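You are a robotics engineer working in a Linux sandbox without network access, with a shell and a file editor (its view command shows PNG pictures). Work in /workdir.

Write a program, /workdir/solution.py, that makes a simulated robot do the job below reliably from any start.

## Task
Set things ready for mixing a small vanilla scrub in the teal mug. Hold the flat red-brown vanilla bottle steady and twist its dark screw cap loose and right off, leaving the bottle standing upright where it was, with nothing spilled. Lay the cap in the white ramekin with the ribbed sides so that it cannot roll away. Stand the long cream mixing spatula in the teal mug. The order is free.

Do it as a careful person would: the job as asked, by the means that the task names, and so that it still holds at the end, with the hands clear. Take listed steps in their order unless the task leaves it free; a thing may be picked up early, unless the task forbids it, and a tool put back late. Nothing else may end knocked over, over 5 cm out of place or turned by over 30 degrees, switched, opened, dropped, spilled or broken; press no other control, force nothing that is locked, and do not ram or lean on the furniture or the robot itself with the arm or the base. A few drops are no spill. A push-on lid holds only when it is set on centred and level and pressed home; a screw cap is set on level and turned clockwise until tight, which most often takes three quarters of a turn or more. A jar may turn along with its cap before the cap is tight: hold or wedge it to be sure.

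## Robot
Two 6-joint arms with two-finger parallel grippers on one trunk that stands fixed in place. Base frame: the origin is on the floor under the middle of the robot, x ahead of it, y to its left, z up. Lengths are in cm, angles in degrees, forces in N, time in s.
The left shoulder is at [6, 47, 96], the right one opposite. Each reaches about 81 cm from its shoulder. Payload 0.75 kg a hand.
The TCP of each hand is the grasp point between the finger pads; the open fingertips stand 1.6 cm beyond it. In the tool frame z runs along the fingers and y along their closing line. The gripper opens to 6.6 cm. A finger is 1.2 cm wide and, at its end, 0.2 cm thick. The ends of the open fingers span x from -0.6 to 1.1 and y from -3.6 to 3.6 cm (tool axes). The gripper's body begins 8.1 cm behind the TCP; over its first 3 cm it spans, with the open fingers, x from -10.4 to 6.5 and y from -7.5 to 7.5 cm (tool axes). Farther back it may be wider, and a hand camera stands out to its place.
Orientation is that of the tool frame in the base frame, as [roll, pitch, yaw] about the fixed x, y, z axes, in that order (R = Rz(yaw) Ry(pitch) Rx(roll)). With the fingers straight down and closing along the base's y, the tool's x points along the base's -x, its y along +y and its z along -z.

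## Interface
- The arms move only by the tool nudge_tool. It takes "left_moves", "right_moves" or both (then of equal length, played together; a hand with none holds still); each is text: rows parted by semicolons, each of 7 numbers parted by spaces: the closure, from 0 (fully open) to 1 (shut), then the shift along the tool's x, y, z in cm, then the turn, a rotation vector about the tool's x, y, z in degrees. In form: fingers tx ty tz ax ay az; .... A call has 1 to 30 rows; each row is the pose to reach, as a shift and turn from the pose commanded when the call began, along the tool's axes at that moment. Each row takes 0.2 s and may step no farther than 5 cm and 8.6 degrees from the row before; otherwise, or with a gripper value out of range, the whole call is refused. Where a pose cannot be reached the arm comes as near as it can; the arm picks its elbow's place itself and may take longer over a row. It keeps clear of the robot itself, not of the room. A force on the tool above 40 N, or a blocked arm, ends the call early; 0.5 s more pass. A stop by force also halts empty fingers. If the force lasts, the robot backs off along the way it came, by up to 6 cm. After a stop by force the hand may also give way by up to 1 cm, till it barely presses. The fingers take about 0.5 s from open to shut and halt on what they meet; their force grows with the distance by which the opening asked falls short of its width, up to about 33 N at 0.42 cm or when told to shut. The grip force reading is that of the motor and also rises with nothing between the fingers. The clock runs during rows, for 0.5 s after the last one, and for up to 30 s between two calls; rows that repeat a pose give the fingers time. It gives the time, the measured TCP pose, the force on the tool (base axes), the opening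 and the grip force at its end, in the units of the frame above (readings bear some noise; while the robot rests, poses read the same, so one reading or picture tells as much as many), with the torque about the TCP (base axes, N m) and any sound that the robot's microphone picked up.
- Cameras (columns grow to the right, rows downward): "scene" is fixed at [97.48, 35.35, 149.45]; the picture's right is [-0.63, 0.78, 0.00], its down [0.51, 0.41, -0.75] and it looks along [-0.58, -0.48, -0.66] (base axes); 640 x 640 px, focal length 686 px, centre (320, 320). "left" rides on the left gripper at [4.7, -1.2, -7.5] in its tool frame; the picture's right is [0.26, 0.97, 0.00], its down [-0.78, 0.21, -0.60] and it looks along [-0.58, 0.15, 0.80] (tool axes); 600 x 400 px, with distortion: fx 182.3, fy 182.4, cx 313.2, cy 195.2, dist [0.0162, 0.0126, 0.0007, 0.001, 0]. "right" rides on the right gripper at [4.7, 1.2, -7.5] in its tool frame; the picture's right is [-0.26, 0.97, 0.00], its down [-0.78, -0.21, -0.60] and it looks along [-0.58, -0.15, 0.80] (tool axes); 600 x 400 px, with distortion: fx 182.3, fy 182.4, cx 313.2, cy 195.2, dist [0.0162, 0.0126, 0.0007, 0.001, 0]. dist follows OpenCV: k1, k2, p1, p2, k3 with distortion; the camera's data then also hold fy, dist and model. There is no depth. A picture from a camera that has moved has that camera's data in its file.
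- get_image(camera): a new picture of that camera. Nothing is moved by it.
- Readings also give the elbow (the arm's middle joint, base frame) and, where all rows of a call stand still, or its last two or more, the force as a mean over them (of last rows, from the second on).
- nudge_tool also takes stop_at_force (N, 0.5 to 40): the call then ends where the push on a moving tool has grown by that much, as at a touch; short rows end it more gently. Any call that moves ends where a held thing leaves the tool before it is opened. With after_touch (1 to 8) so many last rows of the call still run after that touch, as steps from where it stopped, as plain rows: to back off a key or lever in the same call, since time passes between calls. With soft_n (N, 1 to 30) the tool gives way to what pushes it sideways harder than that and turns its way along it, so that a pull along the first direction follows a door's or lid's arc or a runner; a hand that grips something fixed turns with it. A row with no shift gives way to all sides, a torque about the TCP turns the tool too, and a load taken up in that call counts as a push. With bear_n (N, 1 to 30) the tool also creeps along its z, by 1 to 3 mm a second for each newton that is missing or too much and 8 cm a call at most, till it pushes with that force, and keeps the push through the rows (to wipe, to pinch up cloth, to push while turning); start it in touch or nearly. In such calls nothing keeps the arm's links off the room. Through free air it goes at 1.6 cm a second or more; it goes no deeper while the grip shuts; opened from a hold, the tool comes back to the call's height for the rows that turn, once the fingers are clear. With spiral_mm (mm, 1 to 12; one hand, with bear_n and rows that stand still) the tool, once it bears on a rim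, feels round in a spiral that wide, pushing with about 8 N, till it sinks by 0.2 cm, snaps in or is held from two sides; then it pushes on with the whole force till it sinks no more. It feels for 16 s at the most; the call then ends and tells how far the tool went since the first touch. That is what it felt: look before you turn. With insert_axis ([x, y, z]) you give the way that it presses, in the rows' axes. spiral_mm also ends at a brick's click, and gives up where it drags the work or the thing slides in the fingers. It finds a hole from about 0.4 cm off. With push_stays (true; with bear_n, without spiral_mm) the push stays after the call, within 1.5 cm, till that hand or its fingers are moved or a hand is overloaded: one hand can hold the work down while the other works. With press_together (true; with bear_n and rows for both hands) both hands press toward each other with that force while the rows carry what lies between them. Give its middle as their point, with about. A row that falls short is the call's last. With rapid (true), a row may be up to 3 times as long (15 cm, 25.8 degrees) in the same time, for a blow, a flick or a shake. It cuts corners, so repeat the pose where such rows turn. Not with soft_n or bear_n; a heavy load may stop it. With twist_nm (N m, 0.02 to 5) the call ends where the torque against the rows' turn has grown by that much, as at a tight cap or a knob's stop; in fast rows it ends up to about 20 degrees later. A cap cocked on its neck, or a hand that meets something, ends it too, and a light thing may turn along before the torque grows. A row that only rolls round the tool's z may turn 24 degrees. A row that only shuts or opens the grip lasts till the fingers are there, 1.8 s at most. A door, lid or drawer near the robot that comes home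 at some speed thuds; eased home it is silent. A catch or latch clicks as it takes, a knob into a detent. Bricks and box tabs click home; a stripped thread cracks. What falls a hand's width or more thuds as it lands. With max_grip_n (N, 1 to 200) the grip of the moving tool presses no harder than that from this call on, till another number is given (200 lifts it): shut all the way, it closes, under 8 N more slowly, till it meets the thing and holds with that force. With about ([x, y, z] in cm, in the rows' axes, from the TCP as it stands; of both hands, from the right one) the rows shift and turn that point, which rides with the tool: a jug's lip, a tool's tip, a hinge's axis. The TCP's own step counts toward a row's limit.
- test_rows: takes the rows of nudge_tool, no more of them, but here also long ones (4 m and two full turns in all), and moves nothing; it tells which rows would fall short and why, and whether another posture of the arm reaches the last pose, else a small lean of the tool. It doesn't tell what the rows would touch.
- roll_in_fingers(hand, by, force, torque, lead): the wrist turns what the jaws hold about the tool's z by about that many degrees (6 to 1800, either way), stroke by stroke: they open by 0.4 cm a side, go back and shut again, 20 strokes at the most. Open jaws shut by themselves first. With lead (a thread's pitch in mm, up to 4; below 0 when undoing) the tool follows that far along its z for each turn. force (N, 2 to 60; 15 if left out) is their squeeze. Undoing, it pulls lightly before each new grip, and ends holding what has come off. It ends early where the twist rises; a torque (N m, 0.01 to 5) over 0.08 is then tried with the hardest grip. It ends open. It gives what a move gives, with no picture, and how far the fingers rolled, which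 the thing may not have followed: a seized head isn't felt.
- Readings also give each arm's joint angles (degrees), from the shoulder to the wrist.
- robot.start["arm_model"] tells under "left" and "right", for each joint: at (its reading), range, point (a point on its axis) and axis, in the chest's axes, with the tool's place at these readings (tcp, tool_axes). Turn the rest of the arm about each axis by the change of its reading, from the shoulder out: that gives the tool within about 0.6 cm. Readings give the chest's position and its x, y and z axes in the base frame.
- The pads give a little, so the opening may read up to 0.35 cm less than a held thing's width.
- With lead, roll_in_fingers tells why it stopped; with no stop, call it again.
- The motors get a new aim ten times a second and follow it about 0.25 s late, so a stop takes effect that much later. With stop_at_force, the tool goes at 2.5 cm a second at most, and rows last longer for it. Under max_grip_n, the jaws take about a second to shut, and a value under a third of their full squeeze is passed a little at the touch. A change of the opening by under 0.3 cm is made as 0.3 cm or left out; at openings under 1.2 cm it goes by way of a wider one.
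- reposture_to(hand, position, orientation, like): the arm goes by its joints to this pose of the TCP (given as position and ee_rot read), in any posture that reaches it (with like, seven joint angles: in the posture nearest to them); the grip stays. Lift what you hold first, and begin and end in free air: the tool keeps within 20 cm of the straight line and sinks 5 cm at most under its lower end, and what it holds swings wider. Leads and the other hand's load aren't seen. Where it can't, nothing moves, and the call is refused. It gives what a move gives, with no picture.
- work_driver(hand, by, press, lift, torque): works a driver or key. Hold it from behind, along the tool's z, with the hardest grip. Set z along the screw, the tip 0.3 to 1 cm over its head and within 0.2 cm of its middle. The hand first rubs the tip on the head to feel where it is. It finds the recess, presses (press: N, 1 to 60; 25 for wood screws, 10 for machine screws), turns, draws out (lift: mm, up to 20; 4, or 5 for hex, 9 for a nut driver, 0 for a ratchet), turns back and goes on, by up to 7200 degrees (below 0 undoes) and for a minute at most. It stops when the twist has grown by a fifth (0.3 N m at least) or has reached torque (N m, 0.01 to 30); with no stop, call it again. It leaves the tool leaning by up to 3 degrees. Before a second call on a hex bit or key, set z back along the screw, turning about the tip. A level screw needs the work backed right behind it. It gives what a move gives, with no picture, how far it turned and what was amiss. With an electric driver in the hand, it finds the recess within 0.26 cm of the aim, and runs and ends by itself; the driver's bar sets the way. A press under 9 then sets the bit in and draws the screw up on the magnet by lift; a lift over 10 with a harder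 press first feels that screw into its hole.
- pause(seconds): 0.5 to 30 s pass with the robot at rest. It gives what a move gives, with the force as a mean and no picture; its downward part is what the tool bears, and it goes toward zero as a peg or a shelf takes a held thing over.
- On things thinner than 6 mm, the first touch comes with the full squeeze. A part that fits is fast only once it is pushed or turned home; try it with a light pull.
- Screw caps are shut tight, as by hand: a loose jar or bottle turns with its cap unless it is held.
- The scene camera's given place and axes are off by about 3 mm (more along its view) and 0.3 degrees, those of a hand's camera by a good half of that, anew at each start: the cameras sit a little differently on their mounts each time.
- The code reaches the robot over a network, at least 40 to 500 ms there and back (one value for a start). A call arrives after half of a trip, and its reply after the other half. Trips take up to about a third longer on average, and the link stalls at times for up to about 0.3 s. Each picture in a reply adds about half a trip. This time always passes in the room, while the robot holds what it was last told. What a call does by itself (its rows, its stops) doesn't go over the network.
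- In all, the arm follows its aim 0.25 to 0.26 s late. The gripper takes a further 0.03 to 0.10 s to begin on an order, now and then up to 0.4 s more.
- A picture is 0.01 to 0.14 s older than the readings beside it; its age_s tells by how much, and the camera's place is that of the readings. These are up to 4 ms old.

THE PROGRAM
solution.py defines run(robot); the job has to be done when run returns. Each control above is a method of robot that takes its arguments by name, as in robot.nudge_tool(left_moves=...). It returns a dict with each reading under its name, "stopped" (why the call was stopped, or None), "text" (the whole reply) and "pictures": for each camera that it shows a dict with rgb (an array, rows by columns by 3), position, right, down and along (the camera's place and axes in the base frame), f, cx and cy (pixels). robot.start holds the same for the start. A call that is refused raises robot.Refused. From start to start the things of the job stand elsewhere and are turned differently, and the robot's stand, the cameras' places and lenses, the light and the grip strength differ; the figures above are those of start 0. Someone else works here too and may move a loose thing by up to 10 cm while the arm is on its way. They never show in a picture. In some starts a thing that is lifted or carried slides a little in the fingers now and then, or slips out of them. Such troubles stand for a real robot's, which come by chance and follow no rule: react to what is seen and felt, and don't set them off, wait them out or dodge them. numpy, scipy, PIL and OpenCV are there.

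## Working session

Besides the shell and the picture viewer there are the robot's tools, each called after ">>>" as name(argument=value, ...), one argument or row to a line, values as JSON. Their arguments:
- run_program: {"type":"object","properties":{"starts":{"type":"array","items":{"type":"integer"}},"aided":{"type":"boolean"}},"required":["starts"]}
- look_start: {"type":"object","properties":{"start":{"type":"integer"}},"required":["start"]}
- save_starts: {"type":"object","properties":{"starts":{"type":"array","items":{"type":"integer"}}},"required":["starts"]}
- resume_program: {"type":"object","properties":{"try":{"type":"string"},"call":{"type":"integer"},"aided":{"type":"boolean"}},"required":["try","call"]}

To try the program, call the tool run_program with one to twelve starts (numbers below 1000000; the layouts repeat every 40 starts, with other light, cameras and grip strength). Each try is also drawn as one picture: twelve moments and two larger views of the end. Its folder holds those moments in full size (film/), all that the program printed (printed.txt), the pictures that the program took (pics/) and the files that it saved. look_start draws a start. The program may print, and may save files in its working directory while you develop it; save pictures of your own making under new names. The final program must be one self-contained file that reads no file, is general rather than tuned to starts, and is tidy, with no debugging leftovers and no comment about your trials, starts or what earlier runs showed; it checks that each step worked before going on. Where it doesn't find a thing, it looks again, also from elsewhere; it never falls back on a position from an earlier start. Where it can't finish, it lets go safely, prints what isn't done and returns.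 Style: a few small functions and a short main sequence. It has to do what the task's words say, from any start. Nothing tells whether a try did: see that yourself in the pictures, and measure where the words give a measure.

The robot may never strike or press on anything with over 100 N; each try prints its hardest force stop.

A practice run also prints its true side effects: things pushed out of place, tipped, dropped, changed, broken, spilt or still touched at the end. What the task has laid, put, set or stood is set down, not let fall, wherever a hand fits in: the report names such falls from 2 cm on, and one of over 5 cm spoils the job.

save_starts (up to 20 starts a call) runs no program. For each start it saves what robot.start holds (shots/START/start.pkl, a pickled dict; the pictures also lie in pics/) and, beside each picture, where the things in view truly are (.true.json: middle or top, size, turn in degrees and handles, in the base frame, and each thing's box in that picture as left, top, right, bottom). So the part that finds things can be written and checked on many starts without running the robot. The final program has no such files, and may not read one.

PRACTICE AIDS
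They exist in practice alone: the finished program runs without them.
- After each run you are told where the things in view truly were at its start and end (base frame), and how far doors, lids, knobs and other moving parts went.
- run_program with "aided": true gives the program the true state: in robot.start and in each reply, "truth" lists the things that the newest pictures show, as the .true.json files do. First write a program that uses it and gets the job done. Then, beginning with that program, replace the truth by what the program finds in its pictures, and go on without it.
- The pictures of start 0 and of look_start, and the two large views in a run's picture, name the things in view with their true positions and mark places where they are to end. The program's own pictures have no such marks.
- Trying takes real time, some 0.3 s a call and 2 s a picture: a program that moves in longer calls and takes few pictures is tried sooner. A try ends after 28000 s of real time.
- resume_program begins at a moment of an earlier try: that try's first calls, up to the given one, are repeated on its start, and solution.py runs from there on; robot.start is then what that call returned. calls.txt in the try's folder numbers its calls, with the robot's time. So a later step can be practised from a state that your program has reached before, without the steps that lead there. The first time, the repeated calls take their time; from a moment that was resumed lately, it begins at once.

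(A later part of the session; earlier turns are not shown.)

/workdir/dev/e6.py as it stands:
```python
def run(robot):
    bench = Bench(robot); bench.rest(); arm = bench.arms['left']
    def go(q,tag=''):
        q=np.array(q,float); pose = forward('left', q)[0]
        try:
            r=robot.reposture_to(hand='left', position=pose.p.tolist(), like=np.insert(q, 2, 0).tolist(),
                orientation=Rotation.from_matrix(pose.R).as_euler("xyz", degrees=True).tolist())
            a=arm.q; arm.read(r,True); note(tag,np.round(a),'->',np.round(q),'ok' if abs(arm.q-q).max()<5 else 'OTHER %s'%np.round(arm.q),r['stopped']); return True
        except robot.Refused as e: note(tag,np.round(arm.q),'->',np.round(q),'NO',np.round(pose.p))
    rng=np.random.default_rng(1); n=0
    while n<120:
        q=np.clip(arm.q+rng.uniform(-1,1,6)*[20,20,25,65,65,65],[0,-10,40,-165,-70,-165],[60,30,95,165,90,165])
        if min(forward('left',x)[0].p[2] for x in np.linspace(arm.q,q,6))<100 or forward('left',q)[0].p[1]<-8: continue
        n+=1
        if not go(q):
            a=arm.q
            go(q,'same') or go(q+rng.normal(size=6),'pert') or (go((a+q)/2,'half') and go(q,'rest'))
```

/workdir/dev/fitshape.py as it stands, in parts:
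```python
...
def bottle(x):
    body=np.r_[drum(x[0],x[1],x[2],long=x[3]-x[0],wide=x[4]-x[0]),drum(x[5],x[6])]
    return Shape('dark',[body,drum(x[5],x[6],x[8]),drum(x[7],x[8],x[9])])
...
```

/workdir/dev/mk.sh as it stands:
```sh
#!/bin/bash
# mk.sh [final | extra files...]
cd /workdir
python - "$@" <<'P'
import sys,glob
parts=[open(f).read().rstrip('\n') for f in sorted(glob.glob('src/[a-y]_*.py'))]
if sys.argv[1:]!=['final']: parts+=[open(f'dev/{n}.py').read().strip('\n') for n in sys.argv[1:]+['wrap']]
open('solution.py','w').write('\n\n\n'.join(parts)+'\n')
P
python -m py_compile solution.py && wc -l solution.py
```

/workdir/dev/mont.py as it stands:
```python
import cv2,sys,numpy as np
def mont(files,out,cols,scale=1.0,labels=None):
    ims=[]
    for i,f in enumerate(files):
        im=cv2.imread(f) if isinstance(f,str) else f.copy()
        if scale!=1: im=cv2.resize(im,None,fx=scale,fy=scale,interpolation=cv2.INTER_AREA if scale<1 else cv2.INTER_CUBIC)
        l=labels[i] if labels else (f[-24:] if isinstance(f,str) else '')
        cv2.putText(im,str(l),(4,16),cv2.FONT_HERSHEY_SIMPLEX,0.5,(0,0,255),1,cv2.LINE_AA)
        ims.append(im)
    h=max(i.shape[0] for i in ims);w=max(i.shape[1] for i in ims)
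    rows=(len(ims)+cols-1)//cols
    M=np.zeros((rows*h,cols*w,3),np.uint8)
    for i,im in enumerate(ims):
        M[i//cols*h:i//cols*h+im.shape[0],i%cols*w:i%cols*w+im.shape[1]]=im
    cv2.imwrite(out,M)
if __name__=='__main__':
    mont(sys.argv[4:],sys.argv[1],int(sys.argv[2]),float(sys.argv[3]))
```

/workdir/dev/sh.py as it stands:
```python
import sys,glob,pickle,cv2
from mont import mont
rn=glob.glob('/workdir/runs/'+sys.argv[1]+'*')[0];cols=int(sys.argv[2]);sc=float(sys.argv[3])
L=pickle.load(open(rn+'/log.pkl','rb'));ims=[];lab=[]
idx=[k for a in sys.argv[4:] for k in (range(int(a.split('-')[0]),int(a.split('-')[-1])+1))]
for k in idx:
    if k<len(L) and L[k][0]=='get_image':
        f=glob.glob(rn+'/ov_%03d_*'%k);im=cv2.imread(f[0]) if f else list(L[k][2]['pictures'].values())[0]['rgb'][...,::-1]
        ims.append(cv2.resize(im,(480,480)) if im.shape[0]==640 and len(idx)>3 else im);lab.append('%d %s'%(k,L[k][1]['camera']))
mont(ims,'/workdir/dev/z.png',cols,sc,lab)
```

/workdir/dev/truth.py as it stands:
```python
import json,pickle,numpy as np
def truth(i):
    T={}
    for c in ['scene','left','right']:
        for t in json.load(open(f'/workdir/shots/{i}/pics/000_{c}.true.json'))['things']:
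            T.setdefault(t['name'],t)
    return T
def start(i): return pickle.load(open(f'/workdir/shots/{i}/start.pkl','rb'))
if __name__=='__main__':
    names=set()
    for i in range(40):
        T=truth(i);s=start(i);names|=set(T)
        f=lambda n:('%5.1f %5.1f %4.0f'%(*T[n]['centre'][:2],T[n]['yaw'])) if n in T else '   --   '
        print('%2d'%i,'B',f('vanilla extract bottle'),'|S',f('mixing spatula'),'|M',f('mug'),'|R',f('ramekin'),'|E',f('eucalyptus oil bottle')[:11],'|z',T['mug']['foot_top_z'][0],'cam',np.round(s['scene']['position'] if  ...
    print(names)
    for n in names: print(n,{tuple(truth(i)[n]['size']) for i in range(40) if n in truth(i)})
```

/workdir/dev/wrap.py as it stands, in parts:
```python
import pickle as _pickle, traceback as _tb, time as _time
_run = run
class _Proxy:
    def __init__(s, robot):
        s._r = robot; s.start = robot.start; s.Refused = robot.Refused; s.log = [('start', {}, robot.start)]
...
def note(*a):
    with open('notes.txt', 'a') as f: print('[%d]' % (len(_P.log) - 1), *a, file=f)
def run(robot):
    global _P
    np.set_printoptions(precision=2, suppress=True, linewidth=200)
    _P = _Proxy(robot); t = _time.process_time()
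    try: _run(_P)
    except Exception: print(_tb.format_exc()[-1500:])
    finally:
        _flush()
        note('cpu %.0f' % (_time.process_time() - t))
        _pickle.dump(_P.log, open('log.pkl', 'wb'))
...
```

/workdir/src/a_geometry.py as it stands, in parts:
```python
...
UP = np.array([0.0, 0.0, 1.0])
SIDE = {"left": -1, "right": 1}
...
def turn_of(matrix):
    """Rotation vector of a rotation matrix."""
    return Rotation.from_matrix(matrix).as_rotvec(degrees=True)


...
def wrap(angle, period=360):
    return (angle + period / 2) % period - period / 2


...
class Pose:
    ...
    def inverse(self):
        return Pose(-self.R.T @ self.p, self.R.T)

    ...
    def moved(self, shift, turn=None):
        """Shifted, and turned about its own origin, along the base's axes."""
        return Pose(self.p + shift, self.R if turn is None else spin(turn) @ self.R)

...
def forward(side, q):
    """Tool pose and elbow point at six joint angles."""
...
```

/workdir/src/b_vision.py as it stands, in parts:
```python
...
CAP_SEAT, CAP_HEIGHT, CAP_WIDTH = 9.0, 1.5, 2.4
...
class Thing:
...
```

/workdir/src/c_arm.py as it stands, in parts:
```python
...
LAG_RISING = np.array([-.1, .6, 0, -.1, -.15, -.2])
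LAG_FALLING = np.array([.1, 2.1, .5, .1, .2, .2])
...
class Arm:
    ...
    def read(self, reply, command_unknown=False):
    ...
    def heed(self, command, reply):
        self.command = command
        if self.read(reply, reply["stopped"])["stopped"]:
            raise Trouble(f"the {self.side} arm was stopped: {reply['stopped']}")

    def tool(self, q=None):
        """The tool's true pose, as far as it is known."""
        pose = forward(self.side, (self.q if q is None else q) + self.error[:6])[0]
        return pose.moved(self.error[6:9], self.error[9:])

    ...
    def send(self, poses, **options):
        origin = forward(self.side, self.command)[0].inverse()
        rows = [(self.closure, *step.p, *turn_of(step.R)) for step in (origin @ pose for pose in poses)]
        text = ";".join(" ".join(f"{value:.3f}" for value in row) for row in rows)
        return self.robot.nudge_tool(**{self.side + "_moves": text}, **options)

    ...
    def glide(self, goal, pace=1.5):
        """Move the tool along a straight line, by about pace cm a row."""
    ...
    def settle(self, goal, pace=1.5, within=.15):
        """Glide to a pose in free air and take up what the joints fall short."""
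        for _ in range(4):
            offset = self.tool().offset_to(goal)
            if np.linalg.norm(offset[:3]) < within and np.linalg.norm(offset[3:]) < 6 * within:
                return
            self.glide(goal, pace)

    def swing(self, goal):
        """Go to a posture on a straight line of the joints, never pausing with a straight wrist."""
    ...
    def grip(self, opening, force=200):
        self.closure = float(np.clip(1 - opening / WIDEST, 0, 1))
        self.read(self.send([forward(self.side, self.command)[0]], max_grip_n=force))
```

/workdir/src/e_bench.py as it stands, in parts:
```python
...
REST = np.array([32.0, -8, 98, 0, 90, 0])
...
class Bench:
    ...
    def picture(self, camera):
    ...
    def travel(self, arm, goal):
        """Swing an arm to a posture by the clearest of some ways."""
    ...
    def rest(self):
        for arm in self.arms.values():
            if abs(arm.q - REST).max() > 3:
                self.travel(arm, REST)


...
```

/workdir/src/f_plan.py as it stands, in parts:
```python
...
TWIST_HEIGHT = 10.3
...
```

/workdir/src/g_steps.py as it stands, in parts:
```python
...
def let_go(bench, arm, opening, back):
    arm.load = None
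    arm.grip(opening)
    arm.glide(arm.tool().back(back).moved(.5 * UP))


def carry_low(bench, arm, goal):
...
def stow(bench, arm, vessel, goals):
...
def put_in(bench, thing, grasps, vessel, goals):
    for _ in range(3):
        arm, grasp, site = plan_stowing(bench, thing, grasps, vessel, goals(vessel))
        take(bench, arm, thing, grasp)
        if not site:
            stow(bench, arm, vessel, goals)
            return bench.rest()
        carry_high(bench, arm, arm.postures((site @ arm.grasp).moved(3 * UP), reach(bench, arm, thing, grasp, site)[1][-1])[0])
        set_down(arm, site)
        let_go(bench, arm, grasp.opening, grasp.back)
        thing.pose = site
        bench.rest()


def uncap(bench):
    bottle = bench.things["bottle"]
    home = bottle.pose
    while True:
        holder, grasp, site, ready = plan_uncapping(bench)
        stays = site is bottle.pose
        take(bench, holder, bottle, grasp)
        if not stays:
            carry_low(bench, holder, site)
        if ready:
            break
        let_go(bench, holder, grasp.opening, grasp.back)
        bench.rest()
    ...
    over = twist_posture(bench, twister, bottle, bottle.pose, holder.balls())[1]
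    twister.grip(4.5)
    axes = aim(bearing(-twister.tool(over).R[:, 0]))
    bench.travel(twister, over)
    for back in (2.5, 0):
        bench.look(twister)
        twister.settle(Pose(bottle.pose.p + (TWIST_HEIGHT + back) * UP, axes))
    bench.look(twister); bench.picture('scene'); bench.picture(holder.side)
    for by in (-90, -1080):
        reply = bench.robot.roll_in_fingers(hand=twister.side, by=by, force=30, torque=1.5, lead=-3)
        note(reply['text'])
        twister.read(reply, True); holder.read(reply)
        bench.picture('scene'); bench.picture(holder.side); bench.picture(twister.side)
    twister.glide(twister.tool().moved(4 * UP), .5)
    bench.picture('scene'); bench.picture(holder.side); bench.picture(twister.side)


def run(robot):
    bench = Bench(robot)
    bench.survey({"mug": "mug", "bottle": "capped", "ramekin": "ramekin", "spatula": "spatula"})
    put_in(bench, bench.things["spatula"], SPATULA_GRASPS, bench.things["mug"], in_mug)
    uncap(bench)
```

>>> run_program(
  starts=[8],
)

```text
start 8: the simulator could not run this start; take another
```

```bash
cd /workdir; grep -v "REFUSED repos" runs/012_start8/notes.txt | grep -E "NO|OTHER|same|pert|half|rest|STOP"; grep -c ok runs/012_start8/notes.txt
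```

```text
[7]  [ 27.  13.  86. -38.  41.  45.] -> [ 46.  22.  88. -67.  -3. 106.] OTHER [ 45.  22.  88. -62.  -3. 101.] None
[23]  [  60.    6.   89. -150.   21.   93.] -> [  45.   -6.   78. -165.   -3.  103.] OTHER [  45.   -4.   79. -159.   -3.   97.] None
[51]  [ 25.  30.  43. 130. -70. -86.] -> [ 44.  29.  60.  72. -70. -78.] NO [ 59.  21. 126.]
[52] same [ 25.  30.  43. 130. -70. -86.] -> [ 44.  29.  60.  72. -70. -78.] NO [ 59.  21. 126.]
[53] pert [ 25.  30.  43. 130. -70. -86.] -> [ 46.  29.  60.  73. -70. -77.] NO [ 58.  19. 126.]
[54] half [ 25.  30.  43. 130. -70. -86.] -> [ 35.  29.  52. 101. -70. -82.] ok None
[55] rest [ 34.  30.  51. 102. -70. -83.] -> [ 44.  29.  60.  72. -70. -78.] ok None
[84]  [  5.  20.  66.  69.  57. -48.] -> [  0.  22.  80. 125.  90. -96.] NO [ 55.  31. 126.]
[85] same [  5.  20.  66.  69.  57. -48.] -> [  0.  22.  80. 125.  90. -96.] NO [ 55.  31. 126.]
[86] pert [  5.  20.  66.  69.  57. -48.] -> [  1.  23.  80. 125.  91. -98.] NO [ 54.  30. 126.]
[87] half [  5.  20.  66.  69.  57. -48.] -> [  2.  21.  73.  97.  74. -72.] ok None
[88] rest [  2.  22.  73.  96.  73. -71.] -> [  0.  22.  80. 125.  90. -96.] ok None
107
```

```bash
cd /workdir; ls runs | tail -3; ls runs/012_start8; tail -4 runs/012_start8/notes.txt; tail -3 runs/012_start8/calls.txt; cat runs/012_start8/printed.txt | tail; sed -n '/def swing/,/def grip/p' src/c_arm.py; free -m
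```

```text
010_start8
011_start8
012_start8
notes.txt
pics
printed.txt
solution.py
[114]  [54. 22. 58. 90.  1.  7.] -> [ 46.  30.  51.  62.  30. -41.] ok None
[115]  [ 46.  30.  52.  63.  29. -41.] -> [ 45.  25.  54.  76.  47. -50.] ok None
[116]  [ 46.  27.  54.  76.  47. -49.] -> [ 60.  30.  76.  68.  77. -58.] ok None
[117]  [ 60.  31.  76.  68.  77. -58.] -> [ 51.  24.  95. 127.  23. -82.] ok None
    def swing(self, goal):
        """Go to a posture on a straight line of the joints, never pausing with a straight wrist."""
        start = self.q
        stops = [q for q in np.linspace(start, goal, 21)[1:-1] if abs(q[4]) > 15] + [goal]
        while stops:
            count = max(sum(abs(q - self.q).max() < 65 for q in stops), 1)
            q, stops = stops[count - 1], stops[count:]
            command = q - np.where(goal > start, LAG_RISING, LAG_FALLING)
            pose = forward(self.side, command)[0]
            self.heed(command, self.robot.reposture_to(
                hand=self.side, position=pose.p.tolist(), like=np.insert(command, 2, 0).tolist(),
                orientation=Rotation.from_matrix(pose.R).as_euler("xyz", degrees=True).tolist()))

    def grip(self, opening, force=200):
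               total        used        free      shared  buff/cache   available
Mem:            3984         275        3804          13          57        3709
Swap:              0           0           0tail: cannot open 'runs/012_start8/calls.txt' for reading: No such file or directory
```

```bash
cd /workdir/dev; python - <<'E'
from lib import *
print('tool z at last posture', forward('left',np.array([51,24.5,95,127,23,-82.]))[0].p, forward('left',np.array([51,25.5,95,127,23,-82.]))[0].p)
E
cd /workdir; rm dev/e6.py; python - <<'E'
s=open('dev/wrap.py').read()
s=s.replace("""    _P = _Proxy(robot); t = _time.process_time()
""","""    _P = _Proxy(robot); t = _time.process_time()
    import signal
    def _dog(*a): raise _Dog()
    signal.signal(signal.SIGPROF, _dog); signal.setitimer(signal.ITIMER_PROF, 420, 5)
    signal.signal(signal.SIGALRM, _dog); signal.setitimer(signal.ITIMER_REAL, 1800, 5)
""")
s=s.replace("""    except Exception: print(_tb.format_exc()[-1500:])
    finally:
""","""    except (Exception, _Dog): note(_tb.format_exc()); print(_tb.format_exc()[-500:])
    finally:
        signal.setitimer(signal.ITIMER_PROF, 0); signal.setitimer(signal.ITIMER_REAL, 0)
""")
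s=s.replace("_run = run\n","_run = run\nclass _Dog(BaseException): pass\n")
open('dev/wrap.py','w').write(s)
s=open('src/c_arm.py').read()
old=s[s.index("    def swing(self, goal):"):s.index("    def grip(self")]
new='''    def swing(self, goal, stride=65):
        """Go to a posture on a straight line of the joints, in shorter strides where one is refused."""
        lag = np.where(goal > self.q, LAG_RISING, LAG_FALLING)
        stops = [q for q in np.linspace(self.q, goal, 21)[1:-1] if abs(q[4]) > 15] + [goal]
        while stops:
            count = max(sum(abs(q - self.q).max() < stride for q in stops), 1)
            command = stops[count - 1] - lag
            pose = forward(self.side, command)[0]
            try:
                self.heed(command, self.robot.reposture_to(
                    hand=self.side, position=pose.p.tolist(), like=np.insert(command, 2, 0).tolist(),
                    orientation=Rotation.from_matrix(pose.R).as_euler("xyz", degrees=True).tolist()))
                stops = stops[count:]
            except self.robot.Refused:
                if count == 1:
                    raise
                stride = abs(command - self.q).max() * .6

'''
s=s.replace(old,new)
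open('src/c_arm.py','w').write(s)
E
bash dev/mk.sh
```

```text
tool z at last posture [ 40.38  -5.35 101.07] [40.43 -5.42 99.98]
1254 solution.py
```

```bash
cd /workdir; python - <<'E'
s=open('src/c_arm.py').read()
s=s.replace("def swing(self, goal, stride=65):","def swing(self, goal):")
s=s.replace("""        while stops:
            count = max(sum(abs(q - self.q).max() < stride for q in stops), 1)
""","""        most = len(stops)
        while stops:
            count = np.clip(sum(abs(q - self.q).max() < 65 for q in stops), 1, most)
""")
s=s.replace("                stride = abs(command - self.q).max() * .6\n","                most = count // 2\n")
open('src/c_arm.py','w').write(s)
s=open('src/g_steps.py').read()
s=s.replace("    while True:\n","    for _ in range(3):\n")
open('src/g_steps.py','w').write(s)
E
grep -n "while" src/*.py; bash dev/mk.sh
```

```text
src/c_arm.py:111:        while stops:
1255 solution.py
```

>>> run_program(
  starts=[8],
)

```text
start 8: the program ran to its end; ended at 146 s after 81 calls; force stops 0; side effects: vanilla is still touched; vanilla/cap is still touched; picture: runs/013_start8/film.png
truly, at the start (base frame, cm): vanilla extract bottle middle [44.2, -0.9, 81.1], turned -85.0 degrees; vanilla cap middle [44.2, -0.9, 85.8], turned -85.0 degrees; table ramekin top [28.0, 5.9, 76.8], turned -123.0 degrees; mixing spatula middle [41.6, 11.9, 76.2], turned -59.0 degrees; mug middle [40.5, -11.2, 80.7], turned 150.0 degrees; ramekin middle [28.0, 5.9, 78.3], turned -123.0 degrees; lid middle [51.5, 12.5, 83.4], turned -70.0 degrees; lid middle [60.0, -11.5, 83.4], turned -105.0 degrees; gift jar lid middle [55.5, 0.0, 81.1], turned -90.0 degrees; lid middle [63.5, -18.5, 83.4], turned -80.0 degrees; eucalyptus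 oil bottle middle [51.5, 12.5, 80.0], turned -70.0 degrees; tea tree oil bottle middle [60.0, -11.5, 80.0], turned -105.0 degrees; small gift jar middle [55.5, 0.0, 78.8], turned -90.0 degrees; lavender oil bottle middle [63.5, -18.5, 80.0], turned -80.0 degrees; metal screw band middle [58.5, -35.1, 76.8], turned -60.0 degrees
truly, at the end (base frame, cm): vanilla extract bottle middle [44.6, -4.5, 81.1], turned -87.0 degrees; vanilla cap middle [44.5, -4.5, 85.9], turned 3.0 degrees; table ramekin top [28.0, 5.9, 76.8], turned -123.0 degrees; mixing spatula middle [43.7, -13.3, 83.9], turned 138.0 degrees; mug middle [40.5, -11.2, 80.7], turned 150.0 degrees; gift jar lid middle [55.5, 0.0, 81.1], turned -90.0 degrees; small gift jar middle [55.5, 0.0, 78.8], turned -90.0 degrees; lid middle [51.5, 12.5, 83.4], turned -70.0 degrees; tea tree oil bottle middle [60.0, -11.5, 80.0], turned -105.0 degrees; ramekin middle [28.0, 5.9, 78.3], turned -123.0 degrees; gift jar lid middle [63.0, 11.5, 81.1], turned -50.0 degrees; lavender oil bottle middle [63.5, -18.5, 80.0], turned -80.0 degrees; white sugar tub lid middle [75.5, -2.5, 83.2], turned -96.0 degrees; white sugar tub middle [75.5, -2.5, 79.8], turned -96.0 degrees; metal screw band middle [58.5, -35.1, 76.8], turned -60.0 degrees; flat metal lid middle [58.5, -35.2, 76.1], turned -76.0 degrees
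truly, parts that move: dial turns from 0 (shut) to 355 (open) degrees: 0 at the start, 0 to 0 on the way, 0 at the end
ost recent call last):
  File "solution.py", line 1233, in run
    try: _run(_P)
         ~~~~^^^^
  File "solution.py", line 1202, in run
    uncap(bench)
    ~~~~~^^^^^^^
  File "solution.py", line 1194, in uncap
    twister.glide(twister.tool().moved(4 * UP), .5)
    ~~~~~~~~~~~~~^^^^^^^^^^^^^^^^^^^^^^^^^^^^^^^^^^
  File "solution.py", line 560, in glide
    raise Trouble(f"the {self.side} arm cannot reach where it should go")
<run_path>.Trouble: the right arm cannot reach where it should go
```

```bash
cd /workdir; grep -v -E "chest|elbow|check" runs/013_start8/notes.txt | sed -n '7,70p' | cut -c1-400; tail -22 runs/013_start8/calls.txt; cd dev; python sh.py 013 3 0.8 66-82
```

```text
[34] look left mug 0.16 0.77 [-0.39  0.07 -0.12  2.52  0.03  1.46  0.02 -0.18  0.03 -0.51 -0.43  0.29] [ 41.97 -12.85  76.  ]
[38] stow [-0.13 -0.02  0.03 -0.46 -0.02  0.02]
[46] plan_uncapping 43.0 ('left', 2.5, array([ 1.3, -0. ,  5.5]), array([-0.87,  0.  , -0.5 ]), array([-0.09, -3.3 ,  0.  ,  0.  ,  0.  , -0.  ]), True)
[51] look left capped 1.00 0.51 [-0.48  0.04  0.05  2.64 -0.32  1.49  0.02 -0.14  0.11 -0.22 -0.25  0.08] [44.08 -1.7  76.  ]
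[53] look left capped 1.00 0.43 [-0.47  0.04  0.05  2.64 -0.32  1.47  0.02 -0.14  0.12 -0.17 -0.34  0.07] [44.11 -1.65 76.  ]
[55] look left capped 1.00 0.42 [-0.46  0.01  0.08  2.63 -0.32  1.49  0.06 -0.23  0.1  -0.09 -0.31  0.17] [44.12 -1.59 76.  ]
[56] at [ 0.04  0.03 -0.07  0.02 -0.13 -0.03]
[57] took capped 2.48 [ 0.06  0.01 -0.04  0.06 -0.12 -0.06]
[61] set [ 0.13 -0.13 -0.04 -0.23 -0.29  0.05] 2.48
[74] time: 113.4
left_position: [43.42, -3.79, 81.04]
left_ee_rot: [-174.5, -59.0, -96.3]
left_contact_force: [-3.8, 3.4, 4.0]
left_mean force: [-2.96, 3.45, 4.97]
left_ft_torque: [0.16, -0.03, 0.05]
left_grip_width: 2.48
left_grip_force: 32.7
left_joint angles: [42.0, 51.0, 0.0, 78.2, 87.0, 39.7, 61.0]
right_position: [44.05, -3.93, 87.16]
right_ee_rot: [-178.5, -0.6, 1.7]
right_contact_force: [-7.7, -9.0, -3.2]
right_mean force: [-10.55, -12.19, -4.77]
right_ft_torque: [-0.09, -0.05, -0.02]
right_grip_width: 3.51
right_grip_force: 0.0
right_joint angles: [48.3, 51.2, 0.0, 44.6, 0.6, 82.6, -133.5]
fingers rolled: -90.0
strokes: 2
[78] STOPPED roll_in_fingers the arm has no room for the strokes
[78] time: 144.9
left_position: [43.55, -3.74, 81.01]
left_ee_rot: [-174.6, -59.0, -96.1]
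left_contact_force: [0.5, 2.0, 4.0]
left_ft_torque: [-0.07, -0.08, 0.09]
left_grip_width: 2.48
left_grip_force: 33.1
left_joint angles: [41.8, 51.1, 0.0, 78.1, 87.0, 39.7, 61.0]
right_position: [43.99, -4.22, 85.99]
right_ee_rot: [-180.0, -2.8, 43.8]
right_contact_force: [-11.9, -13.5, -0.2]
right_ft_torque: [0.55, -0.05, 0.02]
right_grip_width: 2.17
right_grip_force: 31.1
right_joint angles: [48.4, 49.5, 0.0, 50.2, -0.2, 77.5, -175.4]
fingers rolled: -3.0
strokes: 3
stopped: the arm has no room for the strokes
[81] Traceback (most recent call last):
  File "solution.py", line 1233, in run
    try: _run(_P)
         ~~~~^^^^
  File "solution.py", line 1202, in run
    uncap(bench)
    ~~~~~^^^^^^^
  File "solution.py", line 1194, in uncap
    twister.glide(twister.tool().moved(4 * UP), .5)
    ~~~~~~~~~~~~~^^^^^^^^^^^^^^^^^^^^^^^^^^^^^^^^^^
  File "solution.py", line 560, in glide
    raise Trouble(f"the {self.side} arm cannot reach where it should go")
<run_path>.Trouble: the right arm cannot reach where it should go

[81] cpu 32
60 93.5 s nudge_tool
61 95.6 s nudge_tool
62 96.7 s nudge_tool
63 98.7 s reposture_to
64 98.9 s get_image
65 100.3 s nudge_tool
66 101.5 s nudge_tool
67 101.7 s get_image
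68 103.1 s nudge_tool
69 104.2 s nudge_tool
70 105.3 s nudge_tool
71 105.4 s get_image
72 105.8 s get_image
73 106.0 s get_image
74 113.4 s roll_in_fingers
75 113.6 s get_image
76 113.8 s get_image
77 114.1 s get_image
78 144.9 s roll_in_fingers
79 145.1 s get_image
80 145.3 s get_image
81 145.6 s get_image
```

View /workdir/dev/z.png

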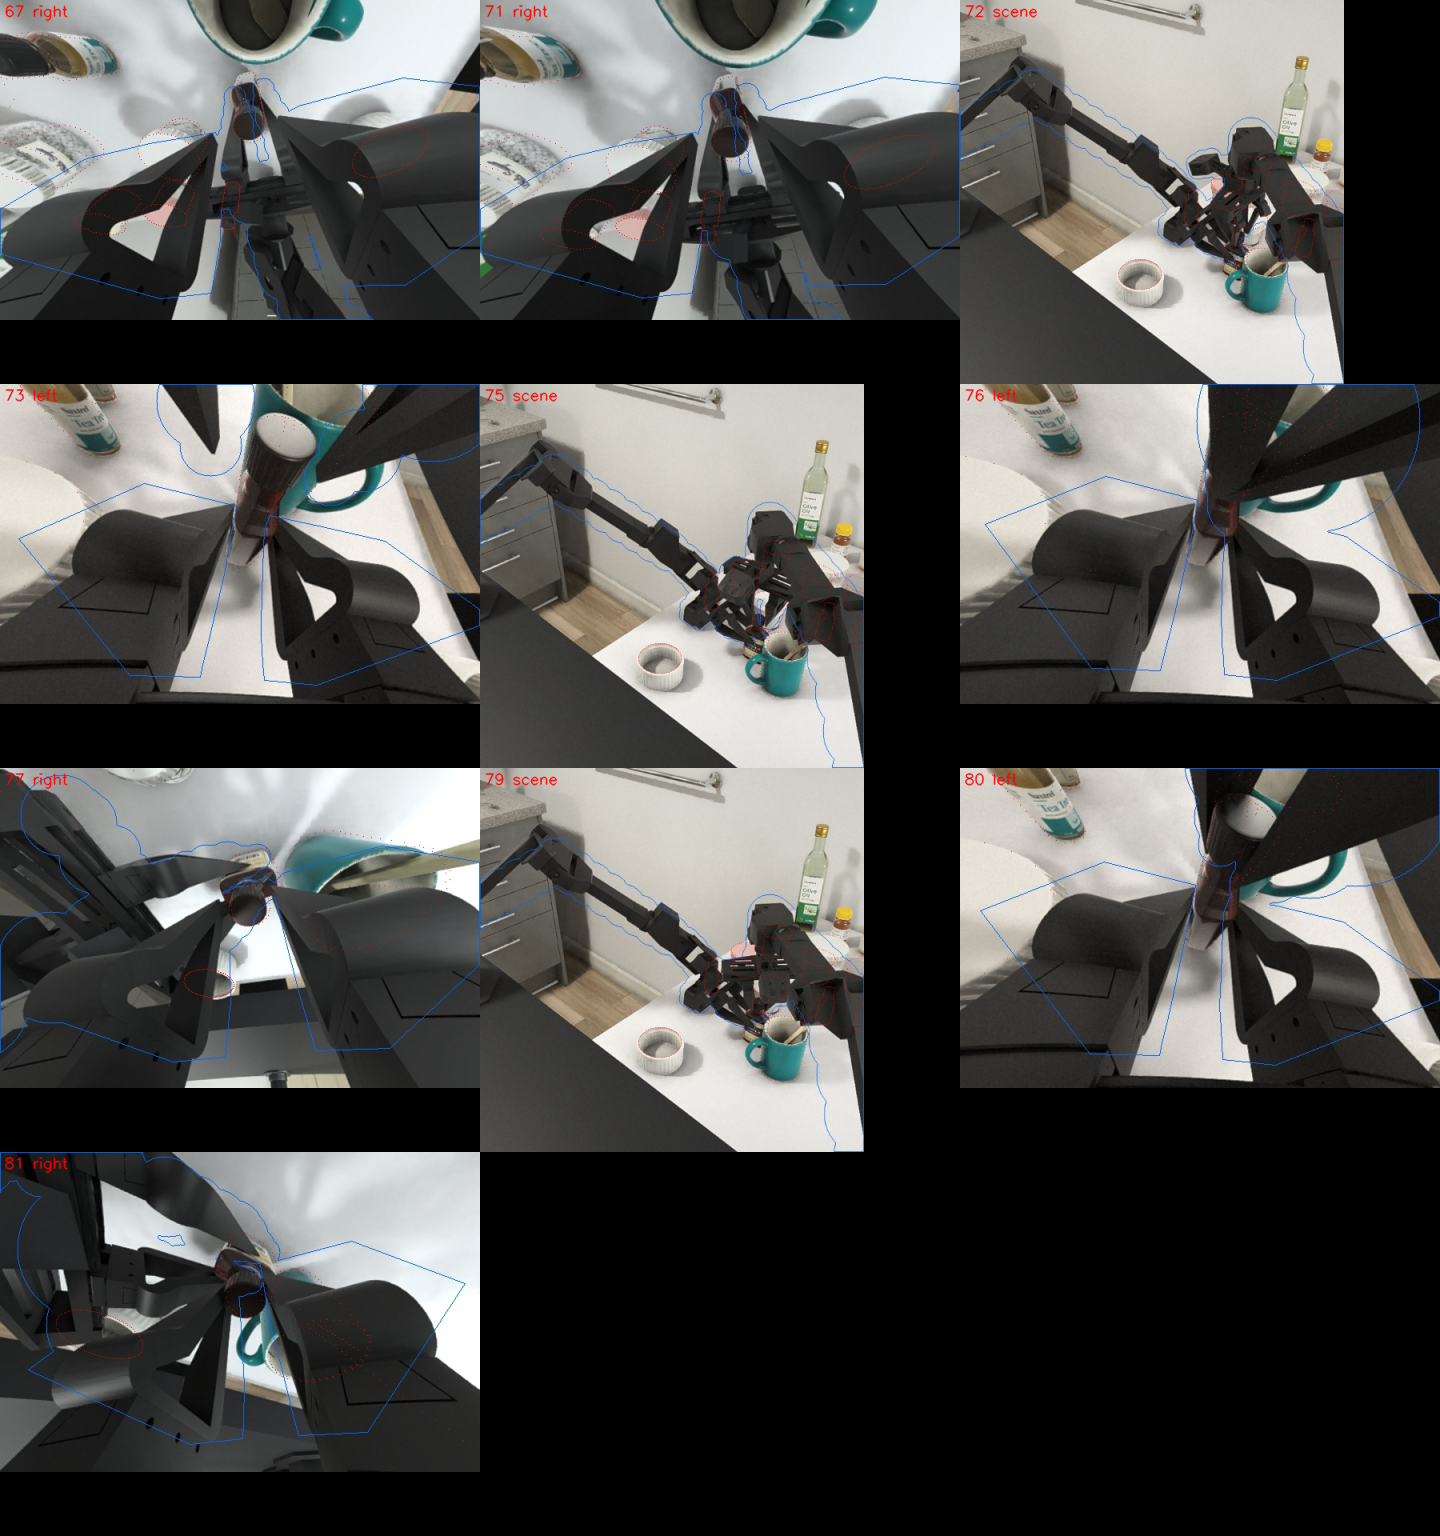

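```bash
cd /workdir/dev; cat > lg.py <<'E'
import sys,glob,pickle,numpy as np
rn=sorted(glob.glob('/workdir/runs/'+sys.argv[1]+'*'))[0];L=pickle.load(open(rn+'/log.pkl','rb'))
a,b=map(int,sys.argv[2].split('-'))
for k in range(a,min(b+1,len(L))):
    n,kw,o=L[k]
    if n=='get_image' or 'refused' in o: print(k,n,kw.get('camera'),o.get('refused',''));continue
    print(k,n[:6],*[x[0] for x in kw if x.endswith('moves')],'t%.0f'%o['time'],*['| %s %s q%s w%.2f'%(h[0],np.round(o[h+'_position'],1).tolist(),np.round(o[h+'_joint angles'])[[0,1,3,4,5,6]].astype(int).tolist(),o[h+'_grip_width']) for h in (sys.argv[3:] or ['left','right'])],o['stopped'] or '')
E
python lg.py 013 60-80; ls ../runs/013_start8/film
```

```text
60 nudge_ l t94 | l [43.2, -3.4, 82.4] q[42, 48, 80, 84, 40, 64] w2.48 | r [32.7, -30.4, 107.2] q[32, -9, 98, 0, 90, 0] w6.60 
61 nudge_ l t96 | l [43.3, -3.7, 81.0] q[42, 51, 79, 87, 40, 61] w2.48 | r [32.7, -30.4, 107.2] q[32, -9, 98, 0, 90, 0] w6.60 
62 nudge_ r t97 | l [43.3, -3.7, 81.0] q[42, 51, 79, 87, 40, 61] w2.48 | r [32.7, -30.5, 107.2] q[32, -9, 98, 0, 90, 0] w4.50 
63 repost t99 | l [43.3, -3.7, 81.0] q[42, 51, 78, 87, 40, 61] w2.48 | r [44.2, -4.3, 92.0] q[48, 49, 39, 1, 90, -44] w4.50 
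64 get_image right 
65 nudge_ r t100 | l [43.3, -3.7, 81.0] q[42, 51, 78, 87, 40, 61] w2.48 | r [44.4, -3.9, 89.7] q[48, 51, 41, 1, 86, -43] w4.50 
66 nudge_ r t102 | l [43.3, -3.8, 81.0] q[42, 51, 78, 87, 40, 61] w2.48 | r [44.2, -3.9, 89.5] q[48, 51, 41, 0, 86, -43] w4.50 
67 get_image right 
68 nudge_ r t103 | l [43.3, -3.8, 81.0] q[42, 51, 78, 87, 40, 61] w2.48 | r [44.2, -4.0, 86.8] q[48, 52, 44, 0, 82, -44] w4.50 
69 nudge_ r t104 | l [43.3, -3.8, 81.0] q[42, 51, 78, 87, 40, 61] w2.48 | r [44.3, -4.0, 87.0] q[48, 52, 44, 0, 83, -43] w4.50 
70 nudge_ r t105 | l [43.3, -3.8, 81.0] q[42, 51, 78, 87, 40, 61] w2.48 | r [44.3, -3.9, 87.1] q[48, 52, 44, 0, 83, -43] w4.50 
71 get_image right 
72 get_image scene 
73 get_image left 
74 roll_i t113 | l [43.4, -3.8, 81.0] q[42, 51, 78, 87, 40, 61] w2.48 | r [44.0, -3.9, 87.2] q[48, 51, 45, 1, 83, -134] w3.51 
75 get_image scene 
76 get_image left 
77 get_image right 
78 roll_i t145 | l [43.6, -3.7, 81.0] q[42, 51, 78, 87, 40, 61] w2.48 | r [44.0, -4.2, 86.0] q[48, 50, 50, 0, 78, -175] w2.17 the arm has no room for the strokes
79 get_image scene 
80 get_image left 
00_0s.png
01_9s.png
02_26s.png
03_32s.png
04_43s.png
05_50s.png
06_54s.png
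07_88s.png
08_99s.png
09_106s.png
10_145s.png
11_146s.png
```

View /workdir/runs/013_start8/film.png

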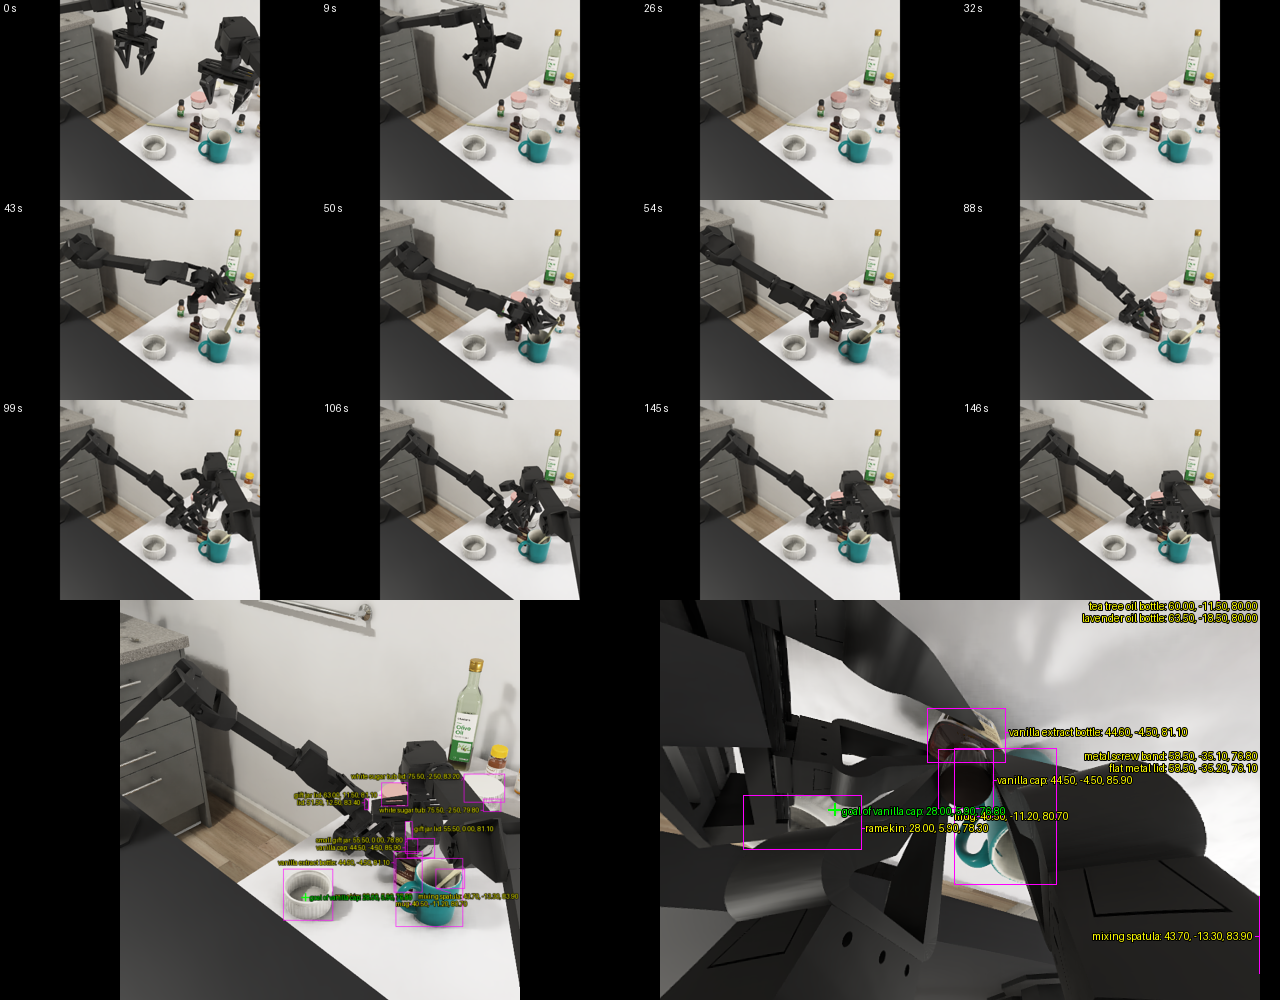

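```bash
cd /workdir; python - <<'E'
s=open('src/c_arm.py').read()
s+='''
    def roll(self, angle):
        """Turn the tool about its own z, by the last joint alone."""
        steps = np.linspace(0, SIDE[self.side] * angle, int(abs(angle) / 12) + 2)[1:, None] * np.eye(6)[5]
        self.heed(self.command + steps[-1], self.send([forward(self.side, q)[0] for q in self.command + steps]))
'''
open('src/c_arm.py','w').write(s)
s=open('src/g_steps.py').read()
a=s.index("    for by in (-90, -1080):"); b=s.index("def run(robot)")
s=s[:a]+'''    twister.roll(30)
    for stroke in range(20):
        before = twister.tool().p - holder.tool().p
        twister.grip(0)
        gap = twister.tool().p - holder.tool().p
        width = twister.opening
        twister.roll(-60)
        at = twister.tool()
        gap2 = at.p - holder.tool().p
        twister.glide(at.moved(1.2 * UP), .3)
        rise = twister.tool().p - holder.tool().p - gap2
        note('stroke', stroke, 'w %.2f %.2f' % (width, twister.opening), gap - before, gap2 - gap, 'rise', rise, 'tw', twister.tool().p - at.p, 'off', twister.tool().p - bottle.pose.p, bottle.pose.p, turn_of(bottle.pose.R))
        bench.picture(holder.side)
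        if rise[2] > .8:
            break
        twister.glide(at, .4)
        twister.grip(3.6)
        twister.roll(60)
        twister.settle(Pose(bottle.pose.p + (TWIST_HEIGHT + .04 * stroke) * UP, twister.tool().R))
    twister.glide(twister.tool().moved(3 * UP), .5)
    note(twister.opening)
    bench.picture('scene'); bench.picture(holder.side); bench.picture(twister.side)
    cap = bench.things["cap"] = Thing("cap", Pose(twister.tool().p - (TWIST_HEIGHT - CAP_SEAT) * UP, np.eye(3)))
    twister.load, twister.grasp, twister.width = cap, cap.pose.inverse() @ twister.tool(), twister.opening
    bottle.shape = "bottle"
    bench.travel(twister, REST)
    carry_low(bench, holder, home)
    let_go(bench, holder, grasp.opening, grasp.back)
    bench.rest()
    stow(bench, twister, bench.things["ramekin"], in_ramekin)
    bench.rest()


'''+s[b:]
open('src/g_steps.py','w').write(s)
E
bash dev/mk.sh
```

```text
1284 solution.py
```

>>> run_program(
  starts=[8],
)

```text
start 8: the program ran to its end; ended at 131 s after 94 calls; force stops 1, the hardest at 40 N; side effects: vanilla is still touched; vanilla/cap is still touched; picture: runs/014_start8/film.png
truly, at the start (base frame, cm): vanilla extract bottle middle [44.2, -0.9, 81.1], turned -85.0 degrees; vanilla cap middle [44.2, -0.9, 85.8], turned -85.0 degrees; table ramekin top [28.0, 5.9, 76.8], turned -123.0 degrees; mixing spatula middle [41.6, 11.9, 76.2], turned -59.0 degrees; mug middle [40.5, -11.2, 80.7], turned 150.0 degrees; ramekin middle [28.0, 5.9, 78.3], turned -123.0 degrees; lid middle [51.5, 12.5, 83.4], turned -70.0 degrees; lid middle [60.0, -11.5, 83.4], turned -105.0 degrees; gift jar lid middle [55.5, 0.0, 81.1], turned -90.0 degrees; lid middle [63.5, -18.5, 83.4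], turned -80.0 degrees; eucalyptus oil bottle middle [51.5, 12.5, 80.0], turned -70.0 degrees; tea tree oil bottle middle [60.0, -11.5, 80.0], turned -105.0 degrees; small gift jar middle [55.5, 0.0, 78.8], turned -90.0 degrees; lavender oil bottle middle [63.5, -18.5, 80.0], turned -80.0 degrees; metal screw band middle [58.5, -35.1, 76.8], turned -60.0 degrees
truly, at the end (base frame, cm): vanilla extract bottle middle [44.5, -4.8, 82.0], turned -87.0 degrees; vanilla cap middle [44.5, -4.7, 86.8], turned 31.0 degrees; table ramekin top [28.0, 5.9, 76.8], turned -123.0 degrees; mixing spatula middle [49.5, -20.0, 76.2], turned -23.0 degrees; mug middle [40.5, -11.2, 80.7], turned 151.0 degrees; gift jar lid middle [55.5, 0.0, 81.1], turned -90.0 degrees; small gift jar middle [55.5, 0.0, 78.8], turned -90.0 degrees; lid middle [60.0, -11.5, 83.4], turned -105.0 degrees; lid middle [51.5, 12.5, 83.4], turned -70.0 degrees; tea tree oil bottle middle [60.0, -11.5, 80.0], turned -105.0 degrees; ramekin middle [28.0, 5.9, 78.3], turned -123.0 degrees; gift jar lid middle [63.0, 11.5, 81.1], turned -50.0 degrees; small gift jar middle [63.0, 11.5, 78.8], turned -50.0 degrees; lavender oil bottle middle [63.5, -18.5, 80.0], turned -80.0 degrees; white sugar tub lid middle [75.5, -2.5, 83.2], turned -96.0 degrees; white sugar tub middle [75.5, -2.5, 79.8], turned -96.0 degrees
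truly, parts that move: dial turns from 0 (shut) to 355 (open) degrees: 0 at the start, 0 to 0 on the way, 0 at the end
1], self.send([forward(self.side, q)[0] for q in commands + commands[-1:]]))
    ~~~~~~~~~^^^^^^^^^^^^^^^^^^^^^^^^^^^^^^^^^^^^^^^^^^^^^^^^^^^^^^^^^^^^^^^^^^^^^^^^^^^^^^^^^^^^^^^
  File "solution.py", line 501, in heed
    raise Trouble(f"the {self.side} arm was stopped: {reply['stopped']}")
<run_path>.Trouble: the right arm was stopped: stopped in row 6 (right hand): the force on the tool passed its limit at 40 N (the readings are from after the stop); the commanded pose is now the measured one
```

```bash
cd /workdir; sed -n '/took capped/,$p' runs/014_start8/notes.txt | cut -c1-260
```

```text
[62] took capped 2.48 [ 0.07 -0.01 -0.03  0.28 -0.19 -0.27]
[67] set [ 0.17 -0.11 -0.01 -0.15 -0.71 -0.25] 2.48
[86] stroke 0 w 2.21 2.21 [ 0.   -0.05  0.  ] [0.09 0.01 0.06] rise [-0.03 -0.29  0.42] tw [-0.03 -0.29  0.42] off [-0.26 -0.41 10.42] [44.17 -5.11 76.  ] [ 0.    0.   91.49]
[94] STOPPED nudge_tool stopped in row 6 (right hand): the force on the tool passed its limit at 40 N (the readings are from after the stop); the commanded pose is now the measured one
[94] Traceback (most recent call last):
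  File "solution.py", line 1262, in run
    try: _run(_P)
         ~~~~^^^^
  File "solution.py", line 1231, in run
    uncap(bench)
    ~~~~~^^^^^^^
  File "solution.py", line 1203, in uncap
    twister.glide(at.moved(1.2 * UP), .3)
    ~~~~~~~~~~~~~^^^^^^^^^^^^^^^^^^^^^^^^
  File "solution.py", line 561, in glide
    self.follow(path)
    ~~~~~~~~~~~^^^^^^
  File "solution.py", line 552, in follow
    self.heed(commands[-1], self.send([forward(self.side, q)[0] for q in commands + commands[-1:]]))
    ~~~~~~~~~^^^^^^^^^^^^^^^^^^^^^^^^^^^^^^^^^^^^^^^^^^^^^^^^^^^^^^^^^^^^^^^^^^^^^^^^^^^^^^^^^^^^^^^
  File "solution.py", line 501, in heed
    raise Trouble(f"the {self.side} arm was stopped: {reply['stopped']}")
<run_path>.Trouble: the right arm was stopped: stopped in row 6 (right hand): the force on the tool passed its limit at 40 N (the readings are from after the stop); the commanded pose is now the measured one

[94] cpu 31
```

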